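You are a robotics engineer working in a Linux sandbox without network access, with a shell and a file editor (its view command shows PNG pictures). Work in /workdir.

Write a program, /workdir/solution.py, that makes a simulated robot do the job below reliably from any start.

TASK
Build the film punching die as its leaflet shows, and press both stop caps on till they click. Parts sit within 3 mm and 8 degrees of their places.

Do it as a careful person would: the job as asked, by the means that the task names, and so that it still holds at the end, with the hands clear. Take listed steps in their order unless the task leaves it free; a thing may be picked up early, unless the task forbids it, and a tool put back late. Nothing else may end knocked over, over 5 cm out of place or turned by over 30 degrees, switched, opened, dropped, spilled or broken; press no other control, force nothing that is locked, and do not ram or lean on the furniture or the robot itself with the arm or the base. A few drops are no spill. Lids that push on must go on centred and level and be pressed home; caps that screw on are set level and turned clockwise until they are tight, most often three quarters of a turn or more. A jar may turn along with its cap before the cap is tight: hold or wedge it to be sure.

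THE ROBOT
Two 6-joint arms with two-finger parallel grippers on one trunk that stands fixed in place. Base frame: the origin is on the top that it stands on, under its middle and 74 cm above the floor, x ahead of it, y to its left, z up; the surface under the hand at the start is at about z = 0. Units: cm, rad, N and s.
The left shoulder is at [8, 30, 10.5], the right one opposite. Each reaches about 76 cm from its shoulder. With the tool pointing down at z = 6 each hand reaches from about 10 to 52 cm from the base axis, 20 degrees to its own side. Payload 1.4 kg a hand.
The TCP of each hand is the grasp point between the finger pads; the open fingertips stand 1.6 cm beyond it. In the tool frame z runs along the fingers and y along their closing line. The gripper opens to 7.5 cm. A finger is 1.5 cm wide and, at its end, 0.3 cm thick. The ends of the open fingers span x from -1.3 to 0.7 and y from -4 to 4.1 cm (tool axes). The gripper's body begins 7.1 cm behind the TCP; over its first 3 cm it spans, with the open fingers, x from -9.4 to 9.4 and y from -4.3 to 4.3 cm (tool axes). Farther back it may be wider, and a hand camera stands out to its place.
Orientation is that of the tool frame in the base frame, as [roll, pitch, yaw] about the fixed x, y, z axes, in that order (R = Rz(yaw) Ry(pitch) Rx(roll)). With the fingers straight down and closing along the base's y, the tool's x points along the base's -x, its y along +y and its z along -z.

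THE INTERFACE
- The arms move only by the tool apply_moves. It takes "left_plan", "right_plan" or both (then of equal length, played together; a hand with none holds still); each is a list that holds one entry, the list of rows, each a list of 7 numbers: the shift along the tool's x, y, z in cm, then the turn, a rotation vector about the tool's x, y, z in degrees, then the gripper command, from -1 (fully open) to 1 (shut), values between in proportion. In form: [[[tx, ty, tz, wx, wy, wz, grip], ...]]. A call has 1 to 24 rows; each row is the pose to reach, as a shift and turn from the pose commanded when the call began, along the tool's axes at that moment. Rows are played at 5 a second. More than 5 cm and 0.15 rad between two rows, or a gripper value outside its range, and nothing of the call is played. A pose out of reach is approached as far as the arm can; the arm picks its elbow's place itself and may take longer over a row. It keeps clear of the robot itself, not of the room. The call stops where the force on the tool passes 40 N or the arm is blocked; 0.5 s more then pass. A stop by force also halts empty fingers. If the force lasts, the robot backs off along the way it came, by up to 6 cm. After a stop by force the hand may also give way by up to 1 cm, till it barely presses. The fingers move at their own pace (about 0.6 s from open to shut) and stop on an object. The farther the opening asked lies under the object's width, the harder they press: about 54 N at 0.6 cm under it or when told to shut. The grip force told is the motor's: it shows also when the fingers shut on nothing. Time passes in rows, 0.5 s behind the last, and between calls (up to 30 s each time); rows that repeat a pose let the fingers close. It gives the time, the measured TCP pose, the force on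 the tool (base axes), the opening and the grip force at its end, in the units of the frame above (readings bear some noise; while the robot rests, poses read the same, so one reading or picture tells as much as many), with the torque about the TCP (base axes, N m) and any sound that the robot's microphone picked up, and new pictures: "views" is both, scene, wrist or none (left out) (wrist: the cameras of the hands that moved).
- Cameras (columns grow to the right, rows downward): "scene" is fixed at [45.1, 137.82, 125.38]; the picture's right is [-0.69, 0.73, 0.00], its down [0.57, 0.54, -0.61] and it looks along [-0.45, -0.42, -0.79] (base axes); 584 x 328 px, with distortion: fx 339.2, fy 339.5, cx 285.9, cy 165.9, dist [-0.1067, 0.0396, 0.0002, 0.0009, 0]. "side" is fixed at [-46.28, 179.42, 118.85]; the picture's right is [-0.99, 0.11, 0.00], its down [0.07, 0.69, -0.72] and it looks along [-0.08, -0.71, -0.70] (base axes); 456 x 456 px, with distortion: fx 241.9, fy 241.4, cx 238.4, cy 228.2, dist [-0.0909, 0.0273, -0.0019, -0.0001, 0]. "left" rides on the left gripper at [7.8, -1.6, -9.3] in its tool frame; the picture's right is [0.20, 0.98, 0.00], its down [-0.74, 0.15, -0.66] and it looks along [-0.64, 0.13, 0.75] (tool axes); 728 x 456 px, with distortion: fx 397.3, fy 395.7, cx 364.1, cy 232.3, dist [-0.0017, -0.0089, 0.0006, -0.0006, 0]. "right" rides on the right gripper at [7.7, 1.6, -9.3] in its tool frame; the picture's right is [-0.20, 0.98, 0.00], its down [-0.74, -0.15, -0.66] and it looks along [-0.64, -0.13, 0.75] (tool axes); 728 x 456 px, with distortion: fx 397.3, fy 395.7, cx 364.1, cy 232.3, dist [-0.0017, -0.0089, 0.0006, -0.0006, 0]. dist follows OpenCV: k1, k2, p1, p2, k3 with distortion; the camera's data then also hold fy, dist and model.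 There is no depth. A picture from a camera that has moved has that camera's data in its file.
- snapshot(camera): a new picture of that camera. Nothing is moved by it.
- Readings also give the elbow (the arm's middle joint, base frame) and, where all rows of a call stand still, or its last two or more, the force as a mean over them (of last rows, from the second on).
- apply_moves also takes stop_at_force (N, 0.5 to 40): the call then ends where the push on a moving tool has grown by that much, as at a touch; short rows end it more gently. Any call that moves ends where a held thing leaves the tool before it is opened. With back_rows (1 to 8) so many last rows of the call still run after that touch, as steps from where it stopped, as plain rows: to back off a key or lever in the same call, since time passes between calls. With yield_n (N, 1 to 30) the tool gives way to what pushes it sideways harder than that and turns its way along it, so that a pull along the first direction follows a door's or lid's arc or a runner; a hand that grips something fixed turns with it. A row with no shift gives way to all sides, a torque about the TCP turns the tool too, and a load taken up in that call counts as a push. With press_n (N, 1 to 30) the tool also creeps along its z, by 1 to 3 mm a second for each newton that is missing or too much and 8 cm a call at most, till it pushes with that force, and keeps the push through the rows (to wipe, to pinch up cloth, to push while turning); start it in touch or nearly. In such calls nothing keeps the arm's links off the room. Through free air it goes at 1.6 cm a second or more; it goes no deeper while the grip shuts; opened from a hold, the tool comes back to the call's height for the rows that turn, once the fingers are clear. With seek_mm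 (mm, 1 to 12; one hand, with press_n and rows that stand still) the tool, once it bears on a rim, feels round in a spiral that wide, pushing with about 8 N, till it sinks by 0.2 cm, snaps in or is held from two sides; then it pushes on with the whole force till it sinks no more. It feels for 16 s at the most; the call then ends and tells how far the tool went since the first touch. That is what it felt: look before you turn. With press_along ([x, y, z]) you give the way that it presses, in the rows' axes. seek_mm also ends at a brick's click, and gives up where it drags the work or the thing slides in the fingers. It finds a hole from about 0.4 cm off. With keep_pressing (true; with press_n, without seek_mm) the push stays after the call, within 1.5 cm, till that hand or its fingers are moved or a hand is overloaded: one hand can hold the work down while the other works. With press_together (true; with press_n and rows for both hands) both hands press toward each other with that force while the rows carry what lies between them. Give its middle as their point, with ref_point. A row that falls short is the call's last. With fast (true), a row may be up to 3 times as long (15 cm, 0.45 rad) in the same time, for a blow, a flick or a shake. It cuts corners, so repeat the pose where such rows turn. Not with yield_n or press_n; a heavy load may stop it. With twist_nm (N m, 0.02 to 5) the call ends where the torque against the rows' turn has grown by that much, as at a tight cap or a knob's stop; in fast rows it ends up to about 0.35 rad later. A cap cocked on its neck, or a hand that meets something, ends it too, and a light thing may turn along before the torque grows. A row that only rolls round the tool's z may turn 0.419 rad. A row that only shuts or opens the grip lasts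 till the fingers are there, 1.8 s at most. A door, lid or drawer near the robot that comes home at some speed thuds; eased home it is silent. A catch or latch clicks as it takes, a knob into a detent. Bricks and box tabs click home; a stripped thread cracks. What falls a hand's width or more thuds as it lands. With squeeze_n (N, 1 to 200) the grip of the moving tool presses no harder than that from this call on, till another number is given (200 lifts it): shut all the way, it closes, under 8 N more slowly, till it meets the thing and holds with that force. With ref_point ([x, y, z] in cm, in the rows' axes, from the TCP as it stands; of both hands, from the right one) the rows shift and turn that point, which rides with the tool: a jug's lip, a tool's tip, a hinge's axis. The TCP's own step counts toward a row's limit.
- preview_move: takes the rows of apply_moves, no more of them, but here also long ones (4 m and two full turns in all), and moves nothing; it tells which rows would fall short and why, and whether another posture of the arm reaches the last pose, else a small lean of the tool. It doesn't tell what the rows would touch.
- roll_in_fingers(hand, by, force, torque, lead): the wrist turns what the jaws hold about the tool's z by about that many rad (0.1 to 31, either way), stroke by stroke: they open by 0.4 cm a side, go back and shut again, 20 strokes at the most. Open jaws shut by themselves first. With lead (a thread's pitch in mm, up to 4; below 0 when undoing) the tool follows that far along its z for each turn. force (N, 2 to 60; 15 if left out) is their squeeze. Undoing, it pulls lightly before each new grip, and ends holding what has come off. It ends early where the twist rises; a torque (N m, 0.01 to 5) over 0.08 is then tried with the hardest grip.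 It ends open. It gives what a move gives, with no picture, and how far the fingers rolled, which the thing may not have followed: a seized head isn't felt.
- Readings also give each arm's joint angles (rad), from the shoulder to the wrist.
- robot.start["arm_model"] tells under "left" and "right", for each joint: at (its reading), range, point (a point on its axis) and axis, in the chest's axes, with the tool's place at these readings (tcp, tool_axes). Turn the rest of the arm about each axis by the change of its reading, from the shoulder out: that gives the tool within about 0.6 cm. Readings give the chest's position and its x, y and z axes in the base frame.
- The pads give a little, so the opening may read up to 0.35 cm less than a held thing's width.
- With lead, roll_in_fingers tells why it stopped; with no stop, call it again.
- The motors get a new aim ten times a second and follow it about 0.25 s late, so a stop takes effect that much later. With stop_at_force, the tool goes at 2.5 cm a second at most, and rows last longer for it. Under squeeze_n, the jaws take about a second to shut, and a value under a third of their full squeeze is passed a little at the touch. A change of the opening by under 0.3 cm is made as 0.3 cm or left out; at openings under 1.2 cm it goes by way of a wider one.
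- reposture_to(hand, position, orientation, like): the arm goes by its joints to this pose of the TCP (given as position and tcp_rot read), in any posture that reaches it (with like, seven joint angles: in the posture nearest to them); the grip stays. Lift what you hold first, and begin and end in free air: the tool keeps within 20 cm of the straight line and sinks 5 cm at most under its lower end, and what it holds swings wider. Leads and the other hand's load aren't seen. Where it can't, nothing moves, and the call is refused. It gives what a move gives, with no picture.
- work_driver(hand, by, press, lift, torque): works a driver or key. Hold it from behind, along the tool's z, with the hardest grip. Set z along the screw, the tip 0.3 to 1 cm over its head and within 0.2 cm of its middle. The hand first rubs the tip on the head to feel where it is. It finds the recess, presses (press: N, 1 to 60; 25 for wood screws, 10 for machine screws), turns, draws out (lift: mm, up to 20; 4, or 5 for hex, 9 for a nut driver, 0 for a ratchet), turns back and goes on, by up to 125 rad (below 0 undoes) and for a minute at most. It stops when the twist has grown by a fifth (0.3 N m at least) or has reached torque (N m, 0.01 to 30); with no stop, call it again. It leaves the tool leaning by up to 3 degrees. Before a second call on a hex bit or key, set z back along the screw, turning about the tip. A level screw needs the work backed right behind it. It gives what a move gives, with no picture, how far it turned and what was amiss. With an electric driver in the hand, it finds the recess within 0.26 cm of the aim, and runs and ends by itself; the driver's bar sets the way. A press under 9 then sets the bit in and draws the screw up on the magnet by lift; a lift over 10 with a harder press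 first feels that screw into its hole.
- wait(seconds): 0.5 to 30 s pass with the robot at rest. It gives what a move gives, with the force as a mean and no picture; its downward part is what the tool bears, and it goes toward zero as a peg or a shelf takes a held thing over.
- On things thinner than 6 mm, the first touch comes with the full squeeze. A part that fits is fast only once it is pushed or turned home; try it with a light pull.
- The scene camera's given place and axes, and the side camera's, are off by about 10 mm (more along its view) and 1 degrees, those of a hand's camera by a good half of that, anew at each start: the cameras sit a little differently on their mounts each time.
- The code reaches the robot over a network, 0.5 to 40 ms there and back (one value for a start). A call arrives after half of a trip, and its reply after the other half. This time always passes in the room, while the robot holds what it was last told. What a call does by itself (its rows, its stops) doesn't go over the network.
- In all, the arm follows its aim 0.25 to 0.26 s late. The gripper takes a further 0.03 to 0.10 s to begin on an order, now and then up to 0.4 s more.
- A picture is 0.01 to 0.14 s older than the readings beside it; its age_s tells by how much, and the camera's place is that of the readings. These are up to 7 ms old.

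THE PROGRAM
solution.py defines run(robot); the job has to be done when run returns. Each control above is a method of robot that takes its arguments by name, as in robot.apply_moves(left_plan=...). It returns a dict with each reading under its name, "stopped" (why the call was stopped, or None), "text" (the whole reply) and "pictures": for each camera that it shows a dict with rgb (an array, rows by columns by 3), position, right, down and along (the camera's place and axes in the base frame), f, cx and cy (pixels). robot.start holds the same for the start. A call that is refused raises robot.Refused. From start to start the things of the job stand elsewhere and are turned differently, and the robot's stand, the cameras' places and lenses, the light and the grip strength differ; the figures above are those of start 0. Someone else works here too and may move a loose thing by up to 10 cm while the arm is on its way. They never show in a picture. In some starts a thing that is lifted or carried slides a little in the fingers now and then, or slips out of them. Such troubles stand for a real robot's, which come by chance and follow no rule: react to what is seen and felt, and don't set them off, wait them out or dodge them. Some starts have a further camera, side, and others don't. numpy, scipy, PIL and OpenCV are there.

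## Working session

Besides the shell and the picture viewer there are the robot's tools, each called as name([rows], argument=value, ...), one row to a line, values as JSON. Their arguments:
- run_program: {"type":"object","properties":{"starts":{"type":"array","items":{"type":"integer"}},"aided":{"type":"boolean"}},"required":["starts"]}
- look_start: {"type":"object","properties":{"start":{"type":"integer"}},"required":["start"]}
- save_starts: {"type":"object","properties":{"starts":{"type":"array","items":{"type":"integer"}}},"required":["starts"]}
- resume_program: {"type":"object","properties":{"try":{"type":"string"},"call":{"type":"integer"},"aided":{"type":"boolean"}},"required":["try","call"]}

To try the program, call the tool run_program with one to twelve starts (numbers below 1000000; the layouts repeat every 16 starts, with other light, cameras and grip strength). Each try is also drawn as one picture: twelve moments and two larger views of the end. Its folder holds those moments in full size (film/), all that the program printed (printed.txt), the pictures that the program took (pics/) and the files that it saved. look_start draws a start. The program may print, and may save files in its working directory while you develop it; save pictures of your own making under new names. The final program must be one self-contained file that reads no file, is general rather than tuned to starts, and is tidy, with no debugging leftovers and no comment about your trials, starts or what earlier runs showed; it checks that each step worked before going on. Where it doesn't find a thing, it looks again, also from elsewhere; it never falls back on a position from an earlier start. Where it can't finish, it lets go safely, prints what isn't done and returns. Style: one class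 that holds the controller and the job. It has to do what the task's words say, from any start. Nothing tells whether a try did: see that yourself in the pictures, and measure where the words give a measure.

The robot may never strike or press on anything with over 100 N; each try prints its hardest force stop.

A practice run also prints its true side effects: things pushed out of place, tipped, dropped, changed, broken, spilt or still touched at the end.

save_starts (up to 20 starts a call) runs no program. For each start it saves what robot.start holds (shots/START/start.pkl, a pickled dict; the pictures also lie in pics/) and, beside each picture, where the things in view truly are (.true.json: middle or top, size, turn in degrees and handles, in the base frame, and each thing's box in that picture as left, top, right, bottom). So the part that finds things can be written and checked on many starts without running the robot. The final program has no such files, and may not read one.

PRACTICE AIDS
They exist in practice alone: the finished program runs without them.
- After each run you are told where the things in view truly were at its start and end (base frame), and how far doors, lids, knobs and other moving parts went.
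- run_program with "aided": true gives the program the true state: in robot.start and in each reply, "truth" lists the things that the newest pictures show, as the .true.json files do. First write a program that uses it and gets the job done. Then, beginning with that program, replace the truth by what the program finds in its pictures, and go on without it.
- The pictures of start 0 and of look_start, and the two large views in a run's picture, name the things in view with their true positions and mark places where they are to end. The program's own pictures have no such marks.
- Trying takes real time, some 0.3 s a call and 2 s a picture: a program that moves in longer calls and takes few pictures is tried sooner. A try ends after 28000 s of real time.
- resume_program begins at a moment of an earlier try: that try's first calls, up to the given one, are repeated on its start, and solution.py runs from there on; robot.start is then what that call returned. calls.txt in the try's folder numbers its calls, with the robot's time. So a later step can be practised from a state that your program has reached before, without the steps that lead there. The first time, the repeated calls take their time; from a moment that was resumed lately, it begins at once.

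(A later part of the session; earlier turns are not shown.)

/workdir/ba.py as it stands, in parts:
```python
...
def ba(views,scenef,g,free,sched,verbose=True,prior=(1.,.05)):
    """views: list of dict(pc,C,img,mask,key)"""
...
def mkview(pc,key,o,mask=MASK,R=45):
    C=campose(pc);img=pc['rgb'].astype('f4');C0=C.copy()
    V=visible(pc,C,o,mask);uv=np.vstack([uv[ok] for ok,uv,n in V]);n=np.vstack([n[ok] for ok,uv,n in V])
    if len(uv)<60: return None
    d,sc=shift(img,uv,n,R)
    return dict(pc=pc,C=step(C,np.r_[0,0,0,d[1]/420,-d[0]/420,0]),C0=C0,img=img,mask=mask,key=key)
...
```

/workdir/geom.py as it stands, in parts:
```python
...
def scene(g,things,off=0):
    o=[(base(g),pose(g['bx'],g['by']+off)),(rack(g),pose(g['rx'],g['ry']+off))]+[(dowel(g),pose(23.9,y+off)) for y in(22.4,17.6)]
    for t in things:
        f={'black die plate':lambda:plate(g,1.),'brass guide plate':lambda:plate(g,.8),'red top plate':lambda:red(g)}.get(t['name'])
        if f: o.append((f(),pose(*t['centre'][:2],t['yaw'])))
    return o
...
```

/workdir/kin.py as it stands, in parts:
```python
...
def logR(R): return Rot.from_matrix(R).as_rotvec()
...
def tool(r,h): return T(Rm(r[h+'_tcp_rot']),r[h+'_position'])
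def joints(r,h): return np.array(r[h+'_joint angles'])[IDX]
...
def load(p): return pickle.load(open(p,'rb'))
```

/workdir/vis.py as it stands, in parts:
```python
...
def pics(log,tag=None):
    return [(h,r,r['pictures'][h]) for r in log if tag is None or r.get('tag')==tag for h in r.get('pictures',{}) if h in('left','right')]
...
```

run_program(starts=[9,5,3], aided=true)

```text
start 9: the program ran to its end; ended at 157 s after 98 calls; force stops 0; side effects: none; picture: runs/009_start9/film.png
truly, at the start (base frame, cm): black die plate middle [34.0, 23.4, 0.5], turned -74.0 degrees; brass guide plate middle [18.0, 19.4, 0.4], turned 128.0 degrees; red top plate middle [41.8, 2.8, 0.6], turned -72.0 degrees; window punch middle [38.5, -12.8, 1.7], turned -53.0 degrees; yellow die spring middle [15.6, 5.8, 1.9], turned -165.0 degrees; yellow die spring middle [17.5, -18.1, 1.9], turned 105.0 degrees; black stop cap middle [33.2, 2.6, 0.9], turned -24.0 degrees; black stop cap middle [37.1, -20.7, 0.9], turned -35.0 degrees; cracked screen middle [25.5, -39.5, 1.6], turned -87.0 degrees; red plug middle [34.0, 46.3, 0.6], turned 180.0 degrees; blue plug middle [29.9, 44.3, 0.6], turned -180.0 degrees; black plug middle [25.8, 45.5, 0.6], turned 180.0 degrees; yellow plug middle [21.7, 43.5, 0.6], turned 180.0 degrees; green plug middle [17.6, 44.8, 0.6], turned 180.0 degrees; punching die leaflet middle [59.2, -3.8, 13.3], turned -91.0 degrees; black front bezel middle [28.0, -59.0, 3.8], turned -90.0 degrees
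truly, at the end (base frame, cm): black die plate middle [34.0, 23.4, 0.5], turned -74.0 degrees; brass guide plate middle [18.0, 19.4, 0.4], turned 128.0 degrees; red top plate middle [41.8, 2.8, 0.6], turned -72.0 degrees; window punch middle [38.5, -12.8, 1.7], turned -53.0 degrees; yellow die spring middle [17.5, -18.1, 1.9], turned 105.0 degrees; black stop cap middle [33.2, 2.6, 0.9], turned -24.0 degrees; black stop cap middle [37.1, -20.7, 0.9], turned -35.0 degrees; cracked screen middle [25.5, -39.5, 1.6], turned -87.0 degrees; blue plug middle [29.9, 44.3, 0.6], turned -180.0 degrees; yellow plug middle [21.7, 43.5, 0.6], turned 180.0 degrees; black plug middle [25.8, 45.5, 0.6], turned 180.0 degrees; red plug middle [34.0, 46.3, 0.6], turned 180.0 degrees; green plug middle [17.6, 44.8, 0.6], turned 180.0 degrees; silver thumb nut middle [28.0, -53.4, 4.9], turned -90.0 degrees; black front bezel middle [28.0, -59.0, 3.8], turned -90.0 degrees; clear cover window middle [28.0, -59.0, 3.2], turned -90.0 degrees

start 5: the program ran to its end; ended at 158 s after 98 calls; force stops 0; side effects: none; picture: runs/009_start5/film.png
truly, at the start (base frame, cm): black die plate middle [26.0, 60.5, 0.5], turned 130.0 degrees; brass guide plate middle [13.0, 45.6, 0.4], turned -73.0 degrees; red top plate middle [38.7, 54.0, 0.6], turned -91.0 degrees; window punch middle [39.0, 26.0, 1.7], turned 60.0 degrees; yellow die spring middle [49.0, 12.4, 1.9], turned 126.0 degrees; black stop cap middle [39.5, 40.1, 0.9], turned 122.0 degrees; scrap tray middle [31.5, -39.0, 1.1], turned -90.0 degrees; black front bezel middle [28.0, -19.0, 3.8], turned -90.0 degrees; display leaflet middle [58.9, -19.0, 13.3], turned -90.0 degrees; punching die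 leaflet middle [59.2, 42.2, 13.3], turned -82.0 degrees; cracked screen middle [25.5, 0.5, 1.6], turned -87.0 degrees
truly, at the end (base frame, cm): black die plate middle [26.0, 60.5, 0.5], turned 130.0 degrees; brass guide plate middle [13.0, 45.6, 0.4], turned -73.0 degrees; red top plate middle [38.7, 54.0, 0.6], turned -91.0 degrees; window punch middle [39.0, 26.0, 1.7], turned 60.0 degrees; pilot punch middle [22.3, 42.8, 1.7], turned 77.0 degrees; yellow die spring middle [49.0, 12.4, 1.9], turned 126.0 degrees; silver thumb nut middle [28.0, -24.6, 4.9], turned -90.0 degrees; black front bezel middle [28.0, -19.0, 3.8], turned -90.0 degrees; clear cover window middle [28.0, -19.0, 3.2], turned -90.0 degrees; new screen middle [28.0, -19.0, 2.6], turned -90.0 degrees; panel back case middle [28.0, -19.0, 2.9], turned -90.0 degrees; scrap tray middle [31.5, -39.0, 1.1], turned -90.0 degrees; silver thumb nut middle [28.0, -13.4, 4.9], turned -90.0 degrees; display leaflet middle [58.9, -19.0, 13.3], turned -90.0 degrees; punching die leaflet middle [59.2, 42.2, 13.3], turned -82.0 degrees

start 3: the program ran to its end; ended at 279 s after 190 calls; force stops 0; side effects: none; picture: runs/009_start3/film.png
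truly, at the start (base frame, cm): black die plate middle [13.2, 2.3, 0.5], turned 140.0 degrees; brass guide plate middle [34.0, 29.7, 0.4], turned 168.0 degrees; red top plate middle [38.5, 11.0, 0.6], turned -90.0 degrees; window punch middle [15.1, 24.4, 1.7], turned -78.0 degrees; yellow die spring middle [46.5, -1.5, 1.9], turned 104.0 degrees; yellow die spring middle [19.6, -16.4, 1.9], turned -93.0 degrees; black stop cap middle [47.7, 15.7, 0.9], turned -6.0 degrees; cracked screen middle [25.5, -29.5, 1.6], turned -87.0 degrees; silver thumb nut middle [28.0, -43.4, 4.9], turned -90.0 degrees; black front bezel middle [28.0, -49.0, 3.8], turned -90.0 degrees; new screen middle [28.0, -49.0, 2.6], turned -90.0 degrees; panel back case middle [28.0, -49.0, 2.9], turned -90.0 degrees; punching die leaflet middle [62.3, 17.1, 13.3], turned -90.0 degrees; display leaflet middle [58.9, -49.0, 13.3], turned -90.0 degrees; silver thumb nut middle [28.0, -54.6, 4.9], turned -90.0 degrees; scrap tray middle [31.5, -69.0, 1.1], turned -90.0 degrees
truly, at the end (base frame, cm): black die plate middle [13.2, 2.3, 0.5], turned 140.0 degrees; brass guide plate middle [34.0, 29.7, 0.4], turned 168.0 degrees; red top plate middle [38.5, 11.0, 0.6], turned -90.0 degrees; window punch middle [15.1, 24.4, 1.7], turned -78.0 degrees; square punch middle [41.9, -5.3, 1.7], turned 127.0 degrees; pilot punch middle [31.2, -2.5, 1.7], turned 71.0 degrees; steel dowel middle [23.9, -7.6, 2.0], turned -90.0 degrees; yellow die spring middle [46.5, -1.5, 1.9], turned 104.0 degrees; yellow die spring middle [19.6, -16.4, 1.9], turned -93.0 degrees; black stop cap middle [47.7, 15.7, 0.9], turned -6.0 degrees; cracked screen middle [25.5, -29.5, 1.6], turned -87.0 degrees; silver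 thumb nut middle [28.0, -43.4, 4.9], turned -90.0 degrees; black front bezel middle [28.0, -49.0, 3.8], turned -90.0 degrees; clear cover window middle [28.0, -49.0, 3.2], turned -90.0 degrees; new screen middle [28.0, -49.0, 2.6], turned -90.0 degrees; panel back case middle [28.0, -49.0, 2.9], turned -90.0 degrees
 arm can: row 1 (row 1: joint 4 at its end (1 is at the shoulder); short by 1.5 cm and 0.052 rad)']
NOTE 175 ['right hand out of reach, approached as far as the arm can: row 1 (row 1: joint 4 at its end (1 is at the shoulder); short by 1.5 cm and 0.052 rad)']
NOTE 176 ['right hand out of reach, approached as far as the arm can: row 1 (row 1: joint 4 at its end (1 is at the shoulder); short by 1.6 cm and 0.052 rad)']
NOTE 177 ['right hand out of reach, approached as far as the arm can: row 1 (row 1: joint 4 at its end (1 is at the shoulder); short by 1.5 cm and 0.052 rad)']
NOTE 178 ['right hand out of reach, approached as far as the arm can: row 1 (row 1: joint 4 at its end (1 is at the shoulder); short by 1.4 cm and 0.052 rad)']
NOTE 179 ['right hand out of reach, approached as far as the arm can: row 1 (row 1: joint 4 at its end (1 is at the shoulder); short by 1.5 cm and 0.052 rad)']
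NOTE 180 ['right hand out of reach, approached as far as the arm can: row 1 (row 1: joint 4 at its end (1 is at the shoulder); short by 1.3 cm and 0.052 rad)']
NOTE 181 ['right hand out of reach, approached as far as the arm can: row 1 (row 1: joint 4 at its end (1 is at the shoulder); short by 1.3 cm and 0.052 rad)']
NOTE 182 ['right hand out of reach, approached as far as the arm can: row 1 (row 1: joint 4 at its end (1 is at the shoulder); short by 1.2 cm and 0.052 rad)']
NOTE 183 ['right hand out of reach, approached as far as the arm can: row 1 (row 1: joint 4 at its end (1 is at the shoulder); short by 1.1 cm and 0.052 rad)']
NOTE 184 ['right hand out of reach, approached as far as the arm can: row 1 (row 1: joint 4 at its end (1 is at the shoulder); short by 1.2 cm and 0.052 rad)']
NOTE 185 ['right hand out of reach, approached as far as the arm can: row 1 (row 1: joint 4 at its end (1 is at the shoulder); short by 1.0 cm and 0.052 rad)']
NOTE 186 ['right hand out of reach, approached as far as the arm can: row 1 (row 1: joint 4 at its end (1 is at the shoulder); short by 1.1 cm and 0.052 rad)']
NOTE 187 ['right hand out of reach, approached as far as the arm can: row 1 (row 1: joint 4 at its end (1 is at the shoulder); short by 1.2 cm and 0.052 rad)']
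NOTE 188 ['right hand out of reach, approached as far as the arm can: row 1 (row 1: joint 4 at its end (1 is at the shoulder); short by 1.1 cm and 0.052 rad)']
NOTE 189 ['right hand out of reach, approached as far as the arm can: row 1 (row 1: joint 4 at its end (1 is at the shoulder); short by 1.2 cm and 0.052 rad)']
```

```bash
cd /workdir; cat > ba3.py <<'E'
from ba import *
TR=load('truth.pkl');OFF=[0,-30,-10,-30,-40,0,-20,-40,-40,-40,-10,-30,-10,-30,-40,-30]
g=load('g2.pkl');g.update(bx=27.5,by=40.5,bL=19.2,bW=8.4,bH=2.2,py=7.8,hy=5.,sx=3.2,sy=8.4,rx=26.5,ry=20.,rL=13.2,rW=8.8,rH=1.6,pH=8.5)
if __name__=='__main__':
  out={}
  for k in (9,5,3):
    D=load(f'runs/009_start{k}/log.pkl');o=scene(g,[],OFF[k]);sf=lambda g,key:o
    views=[]
    for h,r,pc in pics(D['log']):
        if r['tag'] in('rand','step','step0'):
            v=mkview(pc,0,o,R=60)
            if v: v['h']=h;v['r']={a:b for a,b in r.items() if a not in('pictures','truth')};views.append(v)
    ba(views,sf,g,[],[(20,12,0)]*4+[(12,8,0)]*3+[(8,4,0)]*3+[(4,2,0)]*3+[(3,1.2,0)]*4,verbose=False,prior=(2,.1))
    print(k,[round(float(v['res']),2) for v in views if v['r']['tag']=='rand'])
    out[k]=[{a:b for a,b in v.items() if a not in('img','pc','mask')} for v in views]
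  pickle.dump(out,open('poses9.pkl','wb'))
E
time python3 ba3.py; python3 - <<'E'
from ba3 import *
O=load('poses9.pkl')
k=9;A=Arm(load(f'shots/{k}/start.pkl'),'left')
V=[v for v in O[k] if v['r']['tag'].startswith('step')]
c0=V[0]['r']['cmd']['left'][:3,3];r0=tool(V[0]['r'],'left')[:3,3];t0=(V[0]['C']@inv(A.cam))[:3,3]
print(r0-c0,t0-r0)
for v in V:
    r=v['r'];q=joints(r,'left');qc,_=A.ik(r['cmd']['left'],q)
    print((r['cmd']['left'][:3,3]-c0)*10,(tool(r,'left')[:3,3]-r0)*10,((v['C']@inv(A.cam))[:3,3]-t0)*10,np.round((q-qc)*1e3),r['left_ft_force'])
E
```

```text
9 [0.08, 0.1, 0.09, 0.12, 0.09, 0.13, 0.12, 0.13, 0.12, 0.11, 0.14, 0.09, 0.13, 0.1, 0.13, 0.11, 0.1, 0.14, 0.11, 0.11, 0.1, 0.1, 0.14, 0.12, 0.06, 0.1, 0.07, 0.13, 0.13, 0.08]
5 [0.11, 0.36, 0.09, 0.1, 0.12, 0.11, 0.09, 0.15, 0.08, 0.32, 0.63, 0.37, 0.11, 0.19, 0.06, 0.11, 0.13, 0.17, 0.1, 0.13, 0.25, 0.13, 0.17, 0.53, 0.11, 0.08, 0.13, 0.46, 0.51, 0.1]
3 [0.54, 0.21, 0.19, 0.29, 0.22, 0.27, 0.19, 0.64, 0.16, 0.17, 0.14, 0.21, 0.66, 0.2, 0.52, 0.21, 0.18, 0.19, 0.15, 0.19, 0.12, 0.71, 0.9, 0.13, 0.21, 0.17, 0.22, 0.22, 0.17, 0.59, 0.17, 0.14, 0.13, 0.12, 0.13, 0.14, 0.14, 0.18, 0.17, 0.12, 0.07, 0.15, 0.11, 0.15, 0.15, 0.12, 0.12, 0.14, 0.15, 0.13, 0.14, 0.16, 0.11, 0.12, 0.14, 0.19, 0.23, 0.16, 0.13, 0.13]
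[ 0.15 -0.12  0.17] [  1.74 -34.64  -5.11]
[0. 0. 0.] [0. 0. 0.] [0. 0. 0.] [  3.   4. -10.   2.  -3.   2.] [1.2, 0.8, 0.7]
[0. 0. 0.] [0. 0. 0.] [0.04 0.05 0.87] [  3.   4. -10.   2.  -3.   2.] [0.3, 0.5, 0.1]
[0. 0. 0.] [0. 0. 0.] [ 0.41  0.31 -0.31] [  3.   4. -10.   2.  -3.   2.] [0.0, 0.0, 1.4]
[0. 0. 0.] [0. 0. 0.] [ 0.39  0.33 -0.6 ] [  3.   4. -10.   2.  -3.   2.] [1.5, -0.8, -0.2]
[0. 0. 0.] [0. 0. 0.] [ 0.98  0.64 -0.03] [  3.   4. -10.   2.  -3.   2.] [0.9, 0.2, -0.4]
[0. 0. 0.] [0. 0. 0.] [2.31 1.68 0.41] [  3.   4. -10.   2.  -3.   2.] [0.6, -0.2, 0.2]
[0. 0. 0.] [0. 0. 0.] [2.95 1.93 2.26] [  3.   4. -10.   2.  -3.   2.] [0.9, -0.4, 1.4]
[0. 0. 0.] [0. 0. 0.] [2.99 1.92 2.26] [  3.   4. -10.   2.  -3.   2.] [1.2, -0.4, 0.8]
[0. 0. 0.] [-0.1  0.   0. ] [2.98 1.92 2.2 ] [  3.   4. -10.   2.  -3.   2.] [0.8, 0.2, 0.3]
[0. 0. 0.] [-0.1  0.   0. ] [ 1.55  0.5  -0.25] [  3.   4. -10.   2.  -3.   2.] [0.2, 0.0, -0.2]
[0. 0. 0.] [-0.1  0.   0. ] [ 0.64 -0.44 -1.76] [  3.   4. -10.   2.  -3.   2.] [0.2, 0.7, -0.1]
[0. 0. 0.] [-0.1  0.   0. ] [ 0.61 -0.4  -1.74] [  3.   4. -10.   2.  -3.   2.] [0.7, 0.5, 0.6]
[0. 0. 0.] [-0.1  0.   0. ] [ 0.05 -0.78 -1.15] [  3.   4. -10.   2.  -3.   2.] [0.5, -0.9, 0.5]
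[0. 0. 0.] [-0.1  0.   0. ] [-0.99 -0.58 -1.38] [  3.   4. -10.   2.  -3.   2.] [0.1, -0.2, 0.3]
[0. 0. 0.] [-0.1  0.   0. ] [-1.04 -0.57 -1.37] [  3.   4. -10.   2.  -3.   2.] [1.5, 0.5, -0.1]
[0. 0. 0.] [-0.1  0.   0. ] [-2.92 -0.84 -0.67] [  3.   4. -10.   2.  -3.   2.] [0.5, 1.1, -0.2]
[0. 0. 0.] [-0.1  0.   0. ] [-3.52 -1.41 -0.91] [  3.   4. -10.   2.  -3.   2.] [1.0, -0.4, -0.2]
[0. 0. 0.] [-0.1  0.   0. ] [-3.5  -1.35 -0.94] [  3.   4. -10.   2.  -3.   2.] [0.9, 0.1, 0.1]
[0. 0. 0.] [-0.1  0.   0. ] [-3.25 -1.08 -0.62] [  3.   4. -10.   2.  -3.   2.] [1.3, 0.1, 0.9]
[0. 0. 0.] [-0.1  0.   0. ] [-3.24 -1.07 -0.59] [  3.   4. -10.   2.  -3.   2.] [0.9, 0.1, 0.2]
[0. 0. 0.] [-0.1  0.   0. ] [-2.53 -0.29  0.26] [  3.   4. -10.   2.  -3.   2.] [1.2, 0.3, 0.7]
[0. 0. 0.] [-0.1  0.   0. ] [-1.52  0.67  1.01] [  3.   4. -10.   2.  -3.   2.] [0.3, -0.3, 0.2]
[0. 0. 0.] [-0.1  0.   0. ] [-1.11  1.05  0.77] [  3.   4. -10.   2.  -3.   2.] [-0.1, 0.9, 0.2]
[0. 0. 0.] [-0.1  0.   0. ] [-0.81  1.46  0.17] [  3.   4. -10.   2.  -3.   2.] [0.4, 0.4, 0.2]
[0. 0. 0.] [-0.1  0.   0. ] [-0.89  2.2  -0.07] [  3.   4. -10.   2.  -1.   2.] [-0.1, 0.1, -0.5]
[0. 0. 0.] [-0.2  0.   0. ] [-0.72  3.32  0.34] [  3.   4. -10.   2.  -1.   2.] [0.0, 0.2, 0.1]
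[0. 0. 0.] [-0.2  0.   0. ] [-0.55  4.48  0.79] [  3.   4. -10.   2.  -1.   2.] [0.3, 0.0, -0.4]
[0. 0. 0.] [-0.2  0.   0. ] [-0.57  4.48  0.79] [  3.   4. -10.   2.  -1.   2.] [-0.5, -0.3, 0.0]
[0. 0. 0.] [-0.2  0.   0. ] [-0.58  4.48  0.79] [  3.   4. -10.   2.  -1.   2.] [-0.3, 0.3, 1.0]
[0. 0. 0.] [-0.2  0.   0. ] [-0.82  4.21  0.41] [  3.   4. -10.   2.  -1.   2.] [0.5, 0.1, 0.5]
[0. 0. 0.] [-0.2  0.   0. ] [-1.54  3.55 -0.5 ] [  3.   4. -10.   2.  -1.   2.] [-0.2, 0.3, -0.3]
[0. 0. 0.] [-0.2  0.   0. ] [-2.33  2.6  -1.65] [  3.   4. -10.   2.  -1.   2.] [1.6, 1.1, 0.0]
[0. 0. 0.] [-0.2  0.   0. ] [-3.21  1.74 -2.15] [  3.   4. -10.   2.  -1.   2.] [0.4, -0.3, 0.3]
[0. 0. 0.] [-0.2  0.   0. ] [-2.6   1.09 -1.64] [  3.   4. -10.   2.  -1.   2.] [0.3, 0.5, -0.1]
[0. 0. 0.] [-0.2  0.   0. ] [-2.8  -0.31 -1.04] [  3.   4. -10.   2.  -1.   2.] [0.0, -0.5, 0.7]
[0. 0. 0.] [-0.2  0.   0. ] [-2.93 -1.7  -0.4 ] [  3.   4. -10.   2.  -1.   2.] [0.8, -0.5, -0.6]
[0. 0. 0.] [-0.2  0.   0. ] [-2.41 -2.79 -1.06] [  3.   2. -10.   2.  -1.   2.] [1.2, 0.1, 0.0]
[0. 0. 0.] [-0.2  0.   0. ] [-1.62 -1.97 -0.07] [  3.   2. -10.   2.  -1.   2.] [0.6, -0.1, 0.3]
[0. 0. 0.] [-0.2  0.   0. ] [-1.62 -1.97 -0.08] [  3.   2. -10.   2.  -1.   2.] [1.2, 0.4, -0.1]
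[0. 0. 0.] [-0.2  0.   0. ] [-1.62 -1.97 -0.07] [  3.   2. -10.   3.  -1.   2.] [-0.2, -0.3, 0.4]
[0. 0. 0.] [-0.2  0.   0. ] [-0.53 -0.94  1.45] [  3.   2. -10.   3.  -1.   2.] [1.6, -0.4, 0.0]
[0. 0. 0.] [-0.2  0.   0. ] [-0.02 -0.07  2.2 ] [  3.   2. -10.   3.  -1.   2.] [0.8, 0.8, -0.4]
[0. 0. 0.] [-0.2  0.   0. ] [-0.33 -0.45  2.28] [  3.   2. -10.   3.  -1.   2.] [1.5, -0.4, 0.4]
[0. 0. 0.] [-0.2  0.   0. ] [-0.41 -0.55  3.04] [  3.   2. -10.   3.  -1.   2.] [0.6, 0.2, -0.1]
[0. 0. 0.] [-0.2  0.   0. ] [0.15 0.07 4.43] [  3.   2. -10.   3.  -1.   2.] [0.3, 0.1, -1.0]
[0. 0. 0.] [-0.2  0.   0. ] [0.21 0.13 5.84] [  3.   2. -10.   3.  -1.   2.] [0.8, -0.6, 0.1]
[0. 0. 0.] [-0.1  0.1  0. ] [0.16 0.13 6.32] [  3.   2. -10.   3.  -1.   2.] [1.0, 0.4, 0.5]
[0. 0. 0.] [-0.1  0.1  0. ] [0.04 0.12 6.28] [  3.   2. -10.   3.  -1.   2.] [0.6, 0.0, 0.9]
[0. 0. 0.] [-0.1  0.1  0. ] [-0.31 -0.27  5.46] [  3.   2. -10.   3.  -1.   2.] [0.7, 0.7, -0.4]
[0. 0. 0.] [-0.1  0.1  0. ] [-0.26 -0.19  4.93] [  3.   2. -10.   3.  -1.   2.] [0.0, 0.6, -0.7]
[0. 0. 0.] [-0.1  0.1  0. ] [-0.77 -0.75  3.2 ] [  3.   2. -10.   3.  -1.   2.] [0.3, 0.8, 0.0]
[0. 0. 0.] [-0.1  0.1  0. ] [-0.97 -0.84  1.47] [  3.   2. -10.   3.  -1.   2.] [-0.7, 0.1, -0.5]
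[0. 0. 0.] [-0.1  0.1  0. ] [-0.69 -0.61  1.39] [  3.   2. -10.   3.  -1.   2.] [-0.4, -0.2, 0.2]
[0. 0. 0.] [-0.1  0.1  0. ] [-0.74 -0.6  -0.16] [  3.   2. -10.   3.  -1.   2.] [1.1, 0.1, 0.5]
[0. 0. 0.] [-0.1  0.1  0. ] [-0.76 -0.57 -0.17] [  3.   2. -10.   3.  -1.   2.] [0.7, 0.3, -0.5]
[0. 0. 0.] [-0.1  0.1  0. ] [-0.83 -0.61 -1.82] [  3.   2. -10.   3.  -1.   2.] [-0.3, 0.5, -0.1]
[0. 0. 0.] [-0.1  0.1  0. ] [-0.93 -0.61 -3.99] [  3.   2. -10.   3.  -1.   2.] [0.0, 0.3, 0.2]
[0. 0. 0.] [-0.1  0.1  0. ] [-0.9  -0.6  -3.97] [  3.   2. -10.   3.  -1.   2.] [-0.2, -0.5, 0.0]
[0. 0. 0.] [-0.1  0.1  0. ] [-0.95 -0.58 -3.38] [  3.   2. -10.   3.  -1.   2.] [0.7, -0.7, -0.2]
[0. 0. 0.] [-0.1  0.1  0. ] [-0.91 -0.61 -2.32] [  3.   2. -10.   3.  -1.   2.] [0.5, 0.3, -0.5]
[0. 0. 0.] [-0.1  0.1  0. ] [-0.94 -0.66 -1.77] [  3.   2. -10.   3.  -1.   2.] [0.7, 0.4, 0.3]
real	1m8.693s
user	1m4.827s
sys	0m3.939s
```

```bash
cd /workdir; python3 - <<'E'
from ba3 import *
O=load('poses9.pkl')
k=9;h='right';A=Arm(load(f'shots/{k}/start.pkl'),h)
V=[v for v in O[k] if v['r']['tag'].startswith('step')]
c0=V[0]['r']['cmd'][h][:3,3];r0=tool(V[0]['r'],h)[:3,3];t0=(V[0]['C']@inv(A.cam))[:3,3]
print(r0-c0,t0-r0)
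np.set_printoptions(precision=1)
for v in V[:42]:
    r=v['r'];q=joints(r,h);qc,_=A.ik(r['cmd'][h],q)
    print((r['cmd'][h][:3,3]-c0)*10,(tool(r,h)[:3,3]-r0)*10,((v['C']@inv(A.cam))[:3,3]-t0-tool(r,h)[:3,3]+r0)*10,np.round((q-qc)*1e3).astype(int))
E
cat > kfit.py <<'E'
from ba3 import *
O=load('poses9.pkl')
np.set_printoptions(precision=2)
def gtau(A,q):
    M,J,P=A.fk(q,True);ax=J[3:].T
    ms=[((P[1]+P[2])/2,1.5,1),((P[2]+P[3])/2,1.0,2),(P[3]*.5+P[4]*.5,.45,3),(P[4]*.5+P[5]*.5,.4,4),(ap(M,np.array([-3.,0,-10])),.8,5)]
    return np.array([sum(ax[j]@np.cross((c-P[j])/100,[0,0,-9.81*m]) for c,m,l in ms if l>=j) for j in range(6)])
for k in O:
  for h in('left','right'):
    V=[v for v in O[k] if v['h']==h and v['r']['tag']=='rand' and v['res']<.24 and v['n']>100]
    if not V: continue
    A=Arm(load(f'shots/{k}/start.pkl'),h)
    Q=[];S=[];TAU=[]
    for v in V:
        q,_=A.ik(tool(v['r'],h),joints(v['r'],h));qc,_=A.ik(v['r']['cmd'][h],q);Q.append(q);S.append(qc-q);TAU.append(gtau(A,q))
    if k==9: print('lag',np.abs(S).mean(0)*1e3,np.mean(S,0)*1e3,'tau',np.mean(TAU,0),np.std(TAU,0))
    for name,use in(('off+cam',0),('+sag',1),('+sag+lag',2),('+sag+gain',3)):
        def res(x,raw=False):
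            out=[];B=T(rv(x[24:27]),x[27:30])
            for v,q,s,t in zip(V,Q,S,TAU):
                dq=x[:6]+(use>0)*x[12:18]*t+(use==2)*x[18:24]*np.tanh(s/.002)+(use==3)*x[18:24]*(q-A.q0)
                M=A.fk(q+dq)@A.cam@T(rv(x[9:12]),x[6:9]);D=inv(v['C'])@M
                if raw: E=inv(v['C']@inv(A.cam))@M@inv(A.cam);out.append(np.r_[v['C'][:3,:3]@A.cam[:3,:3].T@E[:3,3]*10,np.degrees(v['C'][:3,:3]@logR(D[:3,:3]))])
                else: out.append(np.r_[D[:3,3]/.05,logR(D[:3,:3])/.003])
            if raw: return np.array(out)
            return np.r_[np.concatenate(out),x/np.r_[[.1]*6,[.6]*3,[.012]*3,[.05]*6,[.02]*6,[.01]*3,[.3]*3]]
        o=least_squares(res,np.zeros(30),loss='soft_l1');x=o.x
        print(k,h,len(V),name,'rms',res(x,True).std(0),'\n     off',np.degrees(x[:6]),'cam',x[6:9],np.degrees(x[9:12]),'sag',np.degrees(x[12:18]) if use else '',np.degrees(x[18:24]) if use>1 else '')
E
python3 kfit.py
```

```text
[ 0.07 -0.03  0.02] [ 0.51 -0.89 -0.06]
[0. 0. 0.] [0. 0. 0.] [0. 0. 0.] [-4 -6  8 -9 -4 -8]
[1. 0. 0.] [ 0.1 -0.1  0.8] [-0.1  0.1  0.1] [-2 -9 10 -9 -4 -6]
[2. 0. 0.] [ 1.1 -0.5  0.1] [-0.7  0.8 -0.4] [-3 -8 12 -8 -4 -6]
[3. 0. 0.] [ 0.9 -0.4 -0.7] [-0.5  0.7  0.1] [  1 -11  17 -10  -4  -4]
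[4. 0. 0.] [ 1.6 -0.1 -0.1] [-0.6  0.7  0.1] [  1 -12  16 -11  -4  -2]
[5. 0. 0.] [3.  0.8 0.3] [-0.7  0.9  0.1] [ 1 -8 10 -8 -4 -1]
[6. 0. 0.] [3.9 1.  2.2] [-0.9  0.9  0.1] [ 2 -9  3  0 -4  0]
[5. 0. 0.] [3.9 1.1 2.2] [-0.9  0.8  0.1] [ 1 -6 -2 -1 -4 -2]
[4. 0. 0.] [3.9 1.1 2.2] [-0.9  0.8  0. ] [-1 -3 -7  1 -4 -3]
[3. 0. 0.] [ 2.6 -0.3 -0.1] [-1.   0.8 -0.1] [-3  0  1  0 -4 -4]
[2. 0. 0.] [ 1.3 -0.4 -1.7] [-0.6 -0.  -0. ] [-3  2  5 -1 -4 -6]
[1. 0. 0.] [ 0.6 -0.3 -1.6] [ 0.  -0.1 -0.1] [-3  5  1  0 -4 -8]
[0. 0. 0.] [-0.4 -0.1 -1.1] [ 0.5 -0.7 -0. ] [-4  5 -1  2 -4 -8]
[-1.  0.  0.] [-1.3  0.1 -1.1] [ 0.3 -0.7 -0.3] [-3  4 -1  1 -4 -6]
[-2.  0.  0.] [-1.3  0.1 -1.1] [ 0.3 -0.7 -0.3] [-5  7 -6  2 -4 -8]
[-3.  0.  0.] [-3.2 -0.1 -0.4] [ 0.3 -0.7 -0.3] [-3  5 -3  2 -4 -6]
[-4.  0.  0.] [-3.9 -0.9 -0.8] [ 0.4 -0.5 -0.1] [-5  4 -3  2 -4 -8]
[-3.  0.  0.] [-3.8 -0.9 -0.8] [ 0.3 -0.4 -0.1] [-3  1  2  1 -4 -6]
[-2.  0.  0.] [-3.7 -0.8 -0.4] [ 0.5 -0.3 -0.2] [-1 -2  4  1 -4 -5]
[-1.  0.  0.] [-3.4 -0.9 -0.5] [ 0.2 -0.2 -0.1] [ 1 -5  9 -2 -4 -3]
[0. 0. 0.] [-1.9 -0.8  0.2] [-0.6  0.5  0.1] [-2 -8 10 -3 -4 -3]
[0. 1. 0.] [-1.4  0.6  1.1] [-0.1  0.1 -0.1] [-1 -7  8 -4 -4 -5]
[0. 2. 0.] [-1.2  1.3  0.8] [ 0.1 -0.2 -0. ] [-3 -9  8 -5 -4 -6]
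[0. 3. 0.] [-1.   1.9  0.3] [ 0.2 -0.4 -0.1] [-3 -9 12 -7 -4 -6]
[0. 4. 0.] [-1.3  2.7 -0.3] [ 0.4 -0.5  0.2] [ -4 -10  15  -8  -4  -6]
[0. 5. 0.] [-1.   3.7  0.3] [ 0.3 -0.4  0. ] [ -3 -11  15  -8  -4  -6]
[0. 6. 0.] [-1.3  5.   1. ] [ 0.7 -0.5 -0.2] [ -3 -10  11  -6  -4  -6]
[0. 5. 0.] [-1.   4.8  1. ] [ 0.4 -0.3 -0.2] [-1 -6  6 -6 -4 -5]
[0. 4. 0.] [-0.8  4.7  0.9] [ 0.2 -0.2 -0.1] [-2 -3  1 -4 -4 -3]
[0. 3. 0.] [-0.4  4.   0.5] [-0.4  0.2 -0.1] [-2 -2 -1 -3 -4 -1]
[0. 2. 0.] [-0.7  2.7 -0.4] [-0.8  0.9 -0.1] [ 0  1 -2 -1 -4  0]
[0. 1. 0.] [-1.5  2.  -1.6] [-0.8  0.6 -0. ] [ 1  5  1  0 -4  1]
[0. 0. 0.] [-2.3  1.2 -1.9] [-0.9  0.6 -0.2] [ 3  5  3 -2 -4  3]
[ 0. -1.  0.] [-1.8  0.5 -1.6] [-0.8  0.6 -0. ] [ 2  6  0 -1 -4  1]
[ 0. -2.  0.] [-1.9 -0.8 -0.8] [-0.9  0.5 -0.2] [ 2  4 -1  1 -4  1]
[ 0. -3.  0.] [-2.1 -2.5 -0.4] [-0.8  0.8  0. ] [ 1  1 -1  2 -4  2]
[ 0. -4.  0.] [-1.4 -3.6 -0.9] [-1.   0.8 -0.1] [ 1  4 -1  3 -4 -1]
[ 0. -3.  0.] [-1.  -2.8 -0.2] [-0.6  0.8  0.1] [-1  1 -2  4 -2 -2]
[ 0. -2.  0.] [-1.5 -2.4 -0.2] [-0.1  0.4  0.1] [-1 -2  3  1 -4 -4]
[ 0. -1.  0.] [-1.5 -2.4 -0.2] [-0.1  0.4  0.1] [-3 -5  7 -1 -4 -6]
[0. 0. 0.] [-0.7 -0.9  1.5] [ 0.2 -0.  -0. ] [-4 -6  1  0 -4 -6]
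[0. 0. 1.] [-0.5  0.   2.1] [ 0.5 -0.1  0.1] [-2 -3 -1 -1 -4 -4]
lag [3.79 5.26 5.86 4.76 4.67 5.94] [-0.46  1.47 -0.08 -0.94 -1.2  -1.15] tau [ 0.    5.13  5.58  0.33 -0.01  0.  ] [0.   2.07 0.14 0.16 0.08 0.01]
9 right 30 off+cam rms [2.16 1.44 0.63 0.29 0.15 0.14] 
     off [-1.69  0.43 -0.09  1.96 -0.76  2.62] cam [-0.23  0.38  0.31] [ 0.35 -0.03  0.11] sag  
9 right 30 +sag rms [2.19 1.26 0.58 0.3  0.1  0.14] 
     off [-1.73  0.43 -2.21  2.17 -0.72  2.58] cam [-0.2   0.23  0.44] [0.37 0.01 0.13] sag [0.   0.01 0.28 0.88 0.29 1.81] 
9 right 30 +sag+lag rms [2.08 1.16 0.67 0.3  0.12 0.12] 
     off [-1.74  0.48 -1.28  2.02 -0.72  2.56] cam [-0.21  0.27  0.4 ] [ 0.37 -0.    0.13] sag [0.   0.   0.14 0.99 0.38 0.21] [-0.12 -0.06 -0.08  0.03  0.   -0.1 ]
9 right 30 +sag+gain rms [1.07 1.51 0.83 0.27 0.09 0.14] 
     off [-1.76  2.22 -1.83  1.98 -0.73  2.63] cam [-0.22  0.32  0.38] [ 0.3  -0.01  0.13] sag [-0.   -0.24  0.39  0.02 -0.14  2.73] [ 0.1   0.89 -1.61 -1.69 -0.21  0.04]
5 left 21 off+cam rms [1.07 1.72 1.13 0.48 0.23 0.19] 
     off [ 0.08 -1.29  3.14 -2.74 -0.15 -0.94] cam [-0.53  0.68 -2.74] [ 0.06 -0.26 -0.04] sag  
5 left 21 +sag rms [1.37 1.88 0.92 0.41 0.21 0.18] 
     off [ 0.15 -1.87  2.94 -4.07 -0.17 -0.87] cam [-0.55  1.07 -3.05] [-0.03 -0.26 -0.04] sag [ 0.    0.16  0.26  0.91 -3.21 -4.28] 
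5 left 21 +sag+lag rms [1.25 1.89 1.08 0.41 0.19 0.12] 
     off [ 0.13 -2.12  3.91 -4.77 -0.14 -0.9 ] cam [-0.56  1.25 -3.26] [-0.04 -0.29 -0.05] sag [-0.    0.23  0.2   1.   -3.29 -3.79] [-0.09 -0.26 -0.12  0.07  0.02 -0.03]
5 left 21 +sag+gain rms [1.2  1.8  0.91 0.4  0.22 0.24] 
     off [ 0.14 -3.34  2.62 -3.96 -0.18 -0.85] cam [-0.54  1.01 -3.04] [ 0.15 -0.22 -0.01] sag [ 0.    0.29  0.37  0.9  -1.47 -3.14] [ 0.15 -1.44 -0.81  0.45  1.47  0.01]
3 left 20 off+cam rms [0.65 0.61 1.89 0.19 0.14 0.16] 
     off [-0.28 -0.58  1.23 -0.55 -0.8   3.32] cam [0.07 0.   0.85] [ 0.56 -0.17 -0.24] sag  
3 left 20 +sag rms [0.66 0.54 0.76 0.15 0.15 0.15] 
     off [-0.28 -1.46 -0.11  0.03 -0.88  3.33] cam [ 0.08 -0.28  1.11] [ 0.62 -0.08 -0.15] sag [0.   0.12 0.08 0.77 1.29 1.96] 
3 left 20 +sag+lag rms [0.65 0.49 0.73 0.14 0.15 0.14] 
     off [-0.26 -1.5   0.22 -0.17 -0.87  3.34] cam [ 0.07 -0.18  1.05] [ 0.56 -0.09 -0.17] sag [0.   0.12 0.07 0.64 0.51 1.14] [-0.05 -0.05 -0.11 -0.04 -0.09 -0.04]
3 left 20 +sag+gain rms [0.65 0.47 0.54 0.18 0.19 0.16] 
     off [-0.41 -1.71  0.34 -0.28 -0.87  3.35] cam [ 0.08 -0.17  1.05] [ 0.44 -0.07 -0.16] sag [ 0.    0.13  0.1   0.77 -0.87  1.26] [ 0.17 -0.49 -0.7  -0.31 -1.13 -0.06]
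3 right 30 off+cam rms [1.16 1.76 2.35 0.22 0.3  0.18] 
     off [ 0.17 -1.35  3.15 -3.36 -2.53 -0.63] cam [-0.48  0.84  0.54] [ 0.25 -0.07  0.08] sag  
3 right 30 +sag rms [0.99 1.77 0.92 0.33 0.26 0.16] 
     off [ 0.22 -2.7   3.4  -2.73 -2.52 -0.54] cam [-0.53  0.64  0.75] [ 0.27 -0.03  0.13] sag [-0.    0.19 -0.16  0.22  1.74  6.58] 
3 right 30 +sag+lag rms [0.97 1.73 0.92 0.35 0.26 0.12] 
     off [ 0.26 -2.68  3.71 -3.   -2.52 -0.53] cam [-0.53  0.7   0.68] [ 0.26 -0.04  0.12] sag [ 0.    0.19 -0.18  0.34  1.67  5.6 ] [-0.11  0.02 -0.01  0.07 -0.06 -0.04]
3 right 30 +sag+gain rms [1.04 1.55 0.82 0.33 0.27 0.16] 
     off [ 0.25 -8.    6.49 -3.14 -2.52 -0.53] cam [-0.51  0.77  0.65] [ 0.17 -0.01  0.14] sag [-0.    0.74 -0.63  0.47  0.51  7.06] [-0.03 -5.03 -0.4   0.2  -0.69  0.03]
```

```bash
cd /workdir; ls; wc -l *.py
```

```text
__pycache__
ba.py
ba2.py
ba3.py
dev.py
edge.py
g1.pkl
g2.pkl
geom.py
kfit.py
kin.py
mont.py
pics
poses9.pkl
runs
shots
solution.py
start0
tools_list.py
truth.pkl
v
vis.py
   43 ba.py
   14 ba2.py
   16 ba3.py
   45 dev.py
   73 edge.py
   36 geom.py
   28 kfit.py
   49 kin.py
   12 mont.py
   28 solution.py
    7 tools_list.py
   16 vis.py
  367 total
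```

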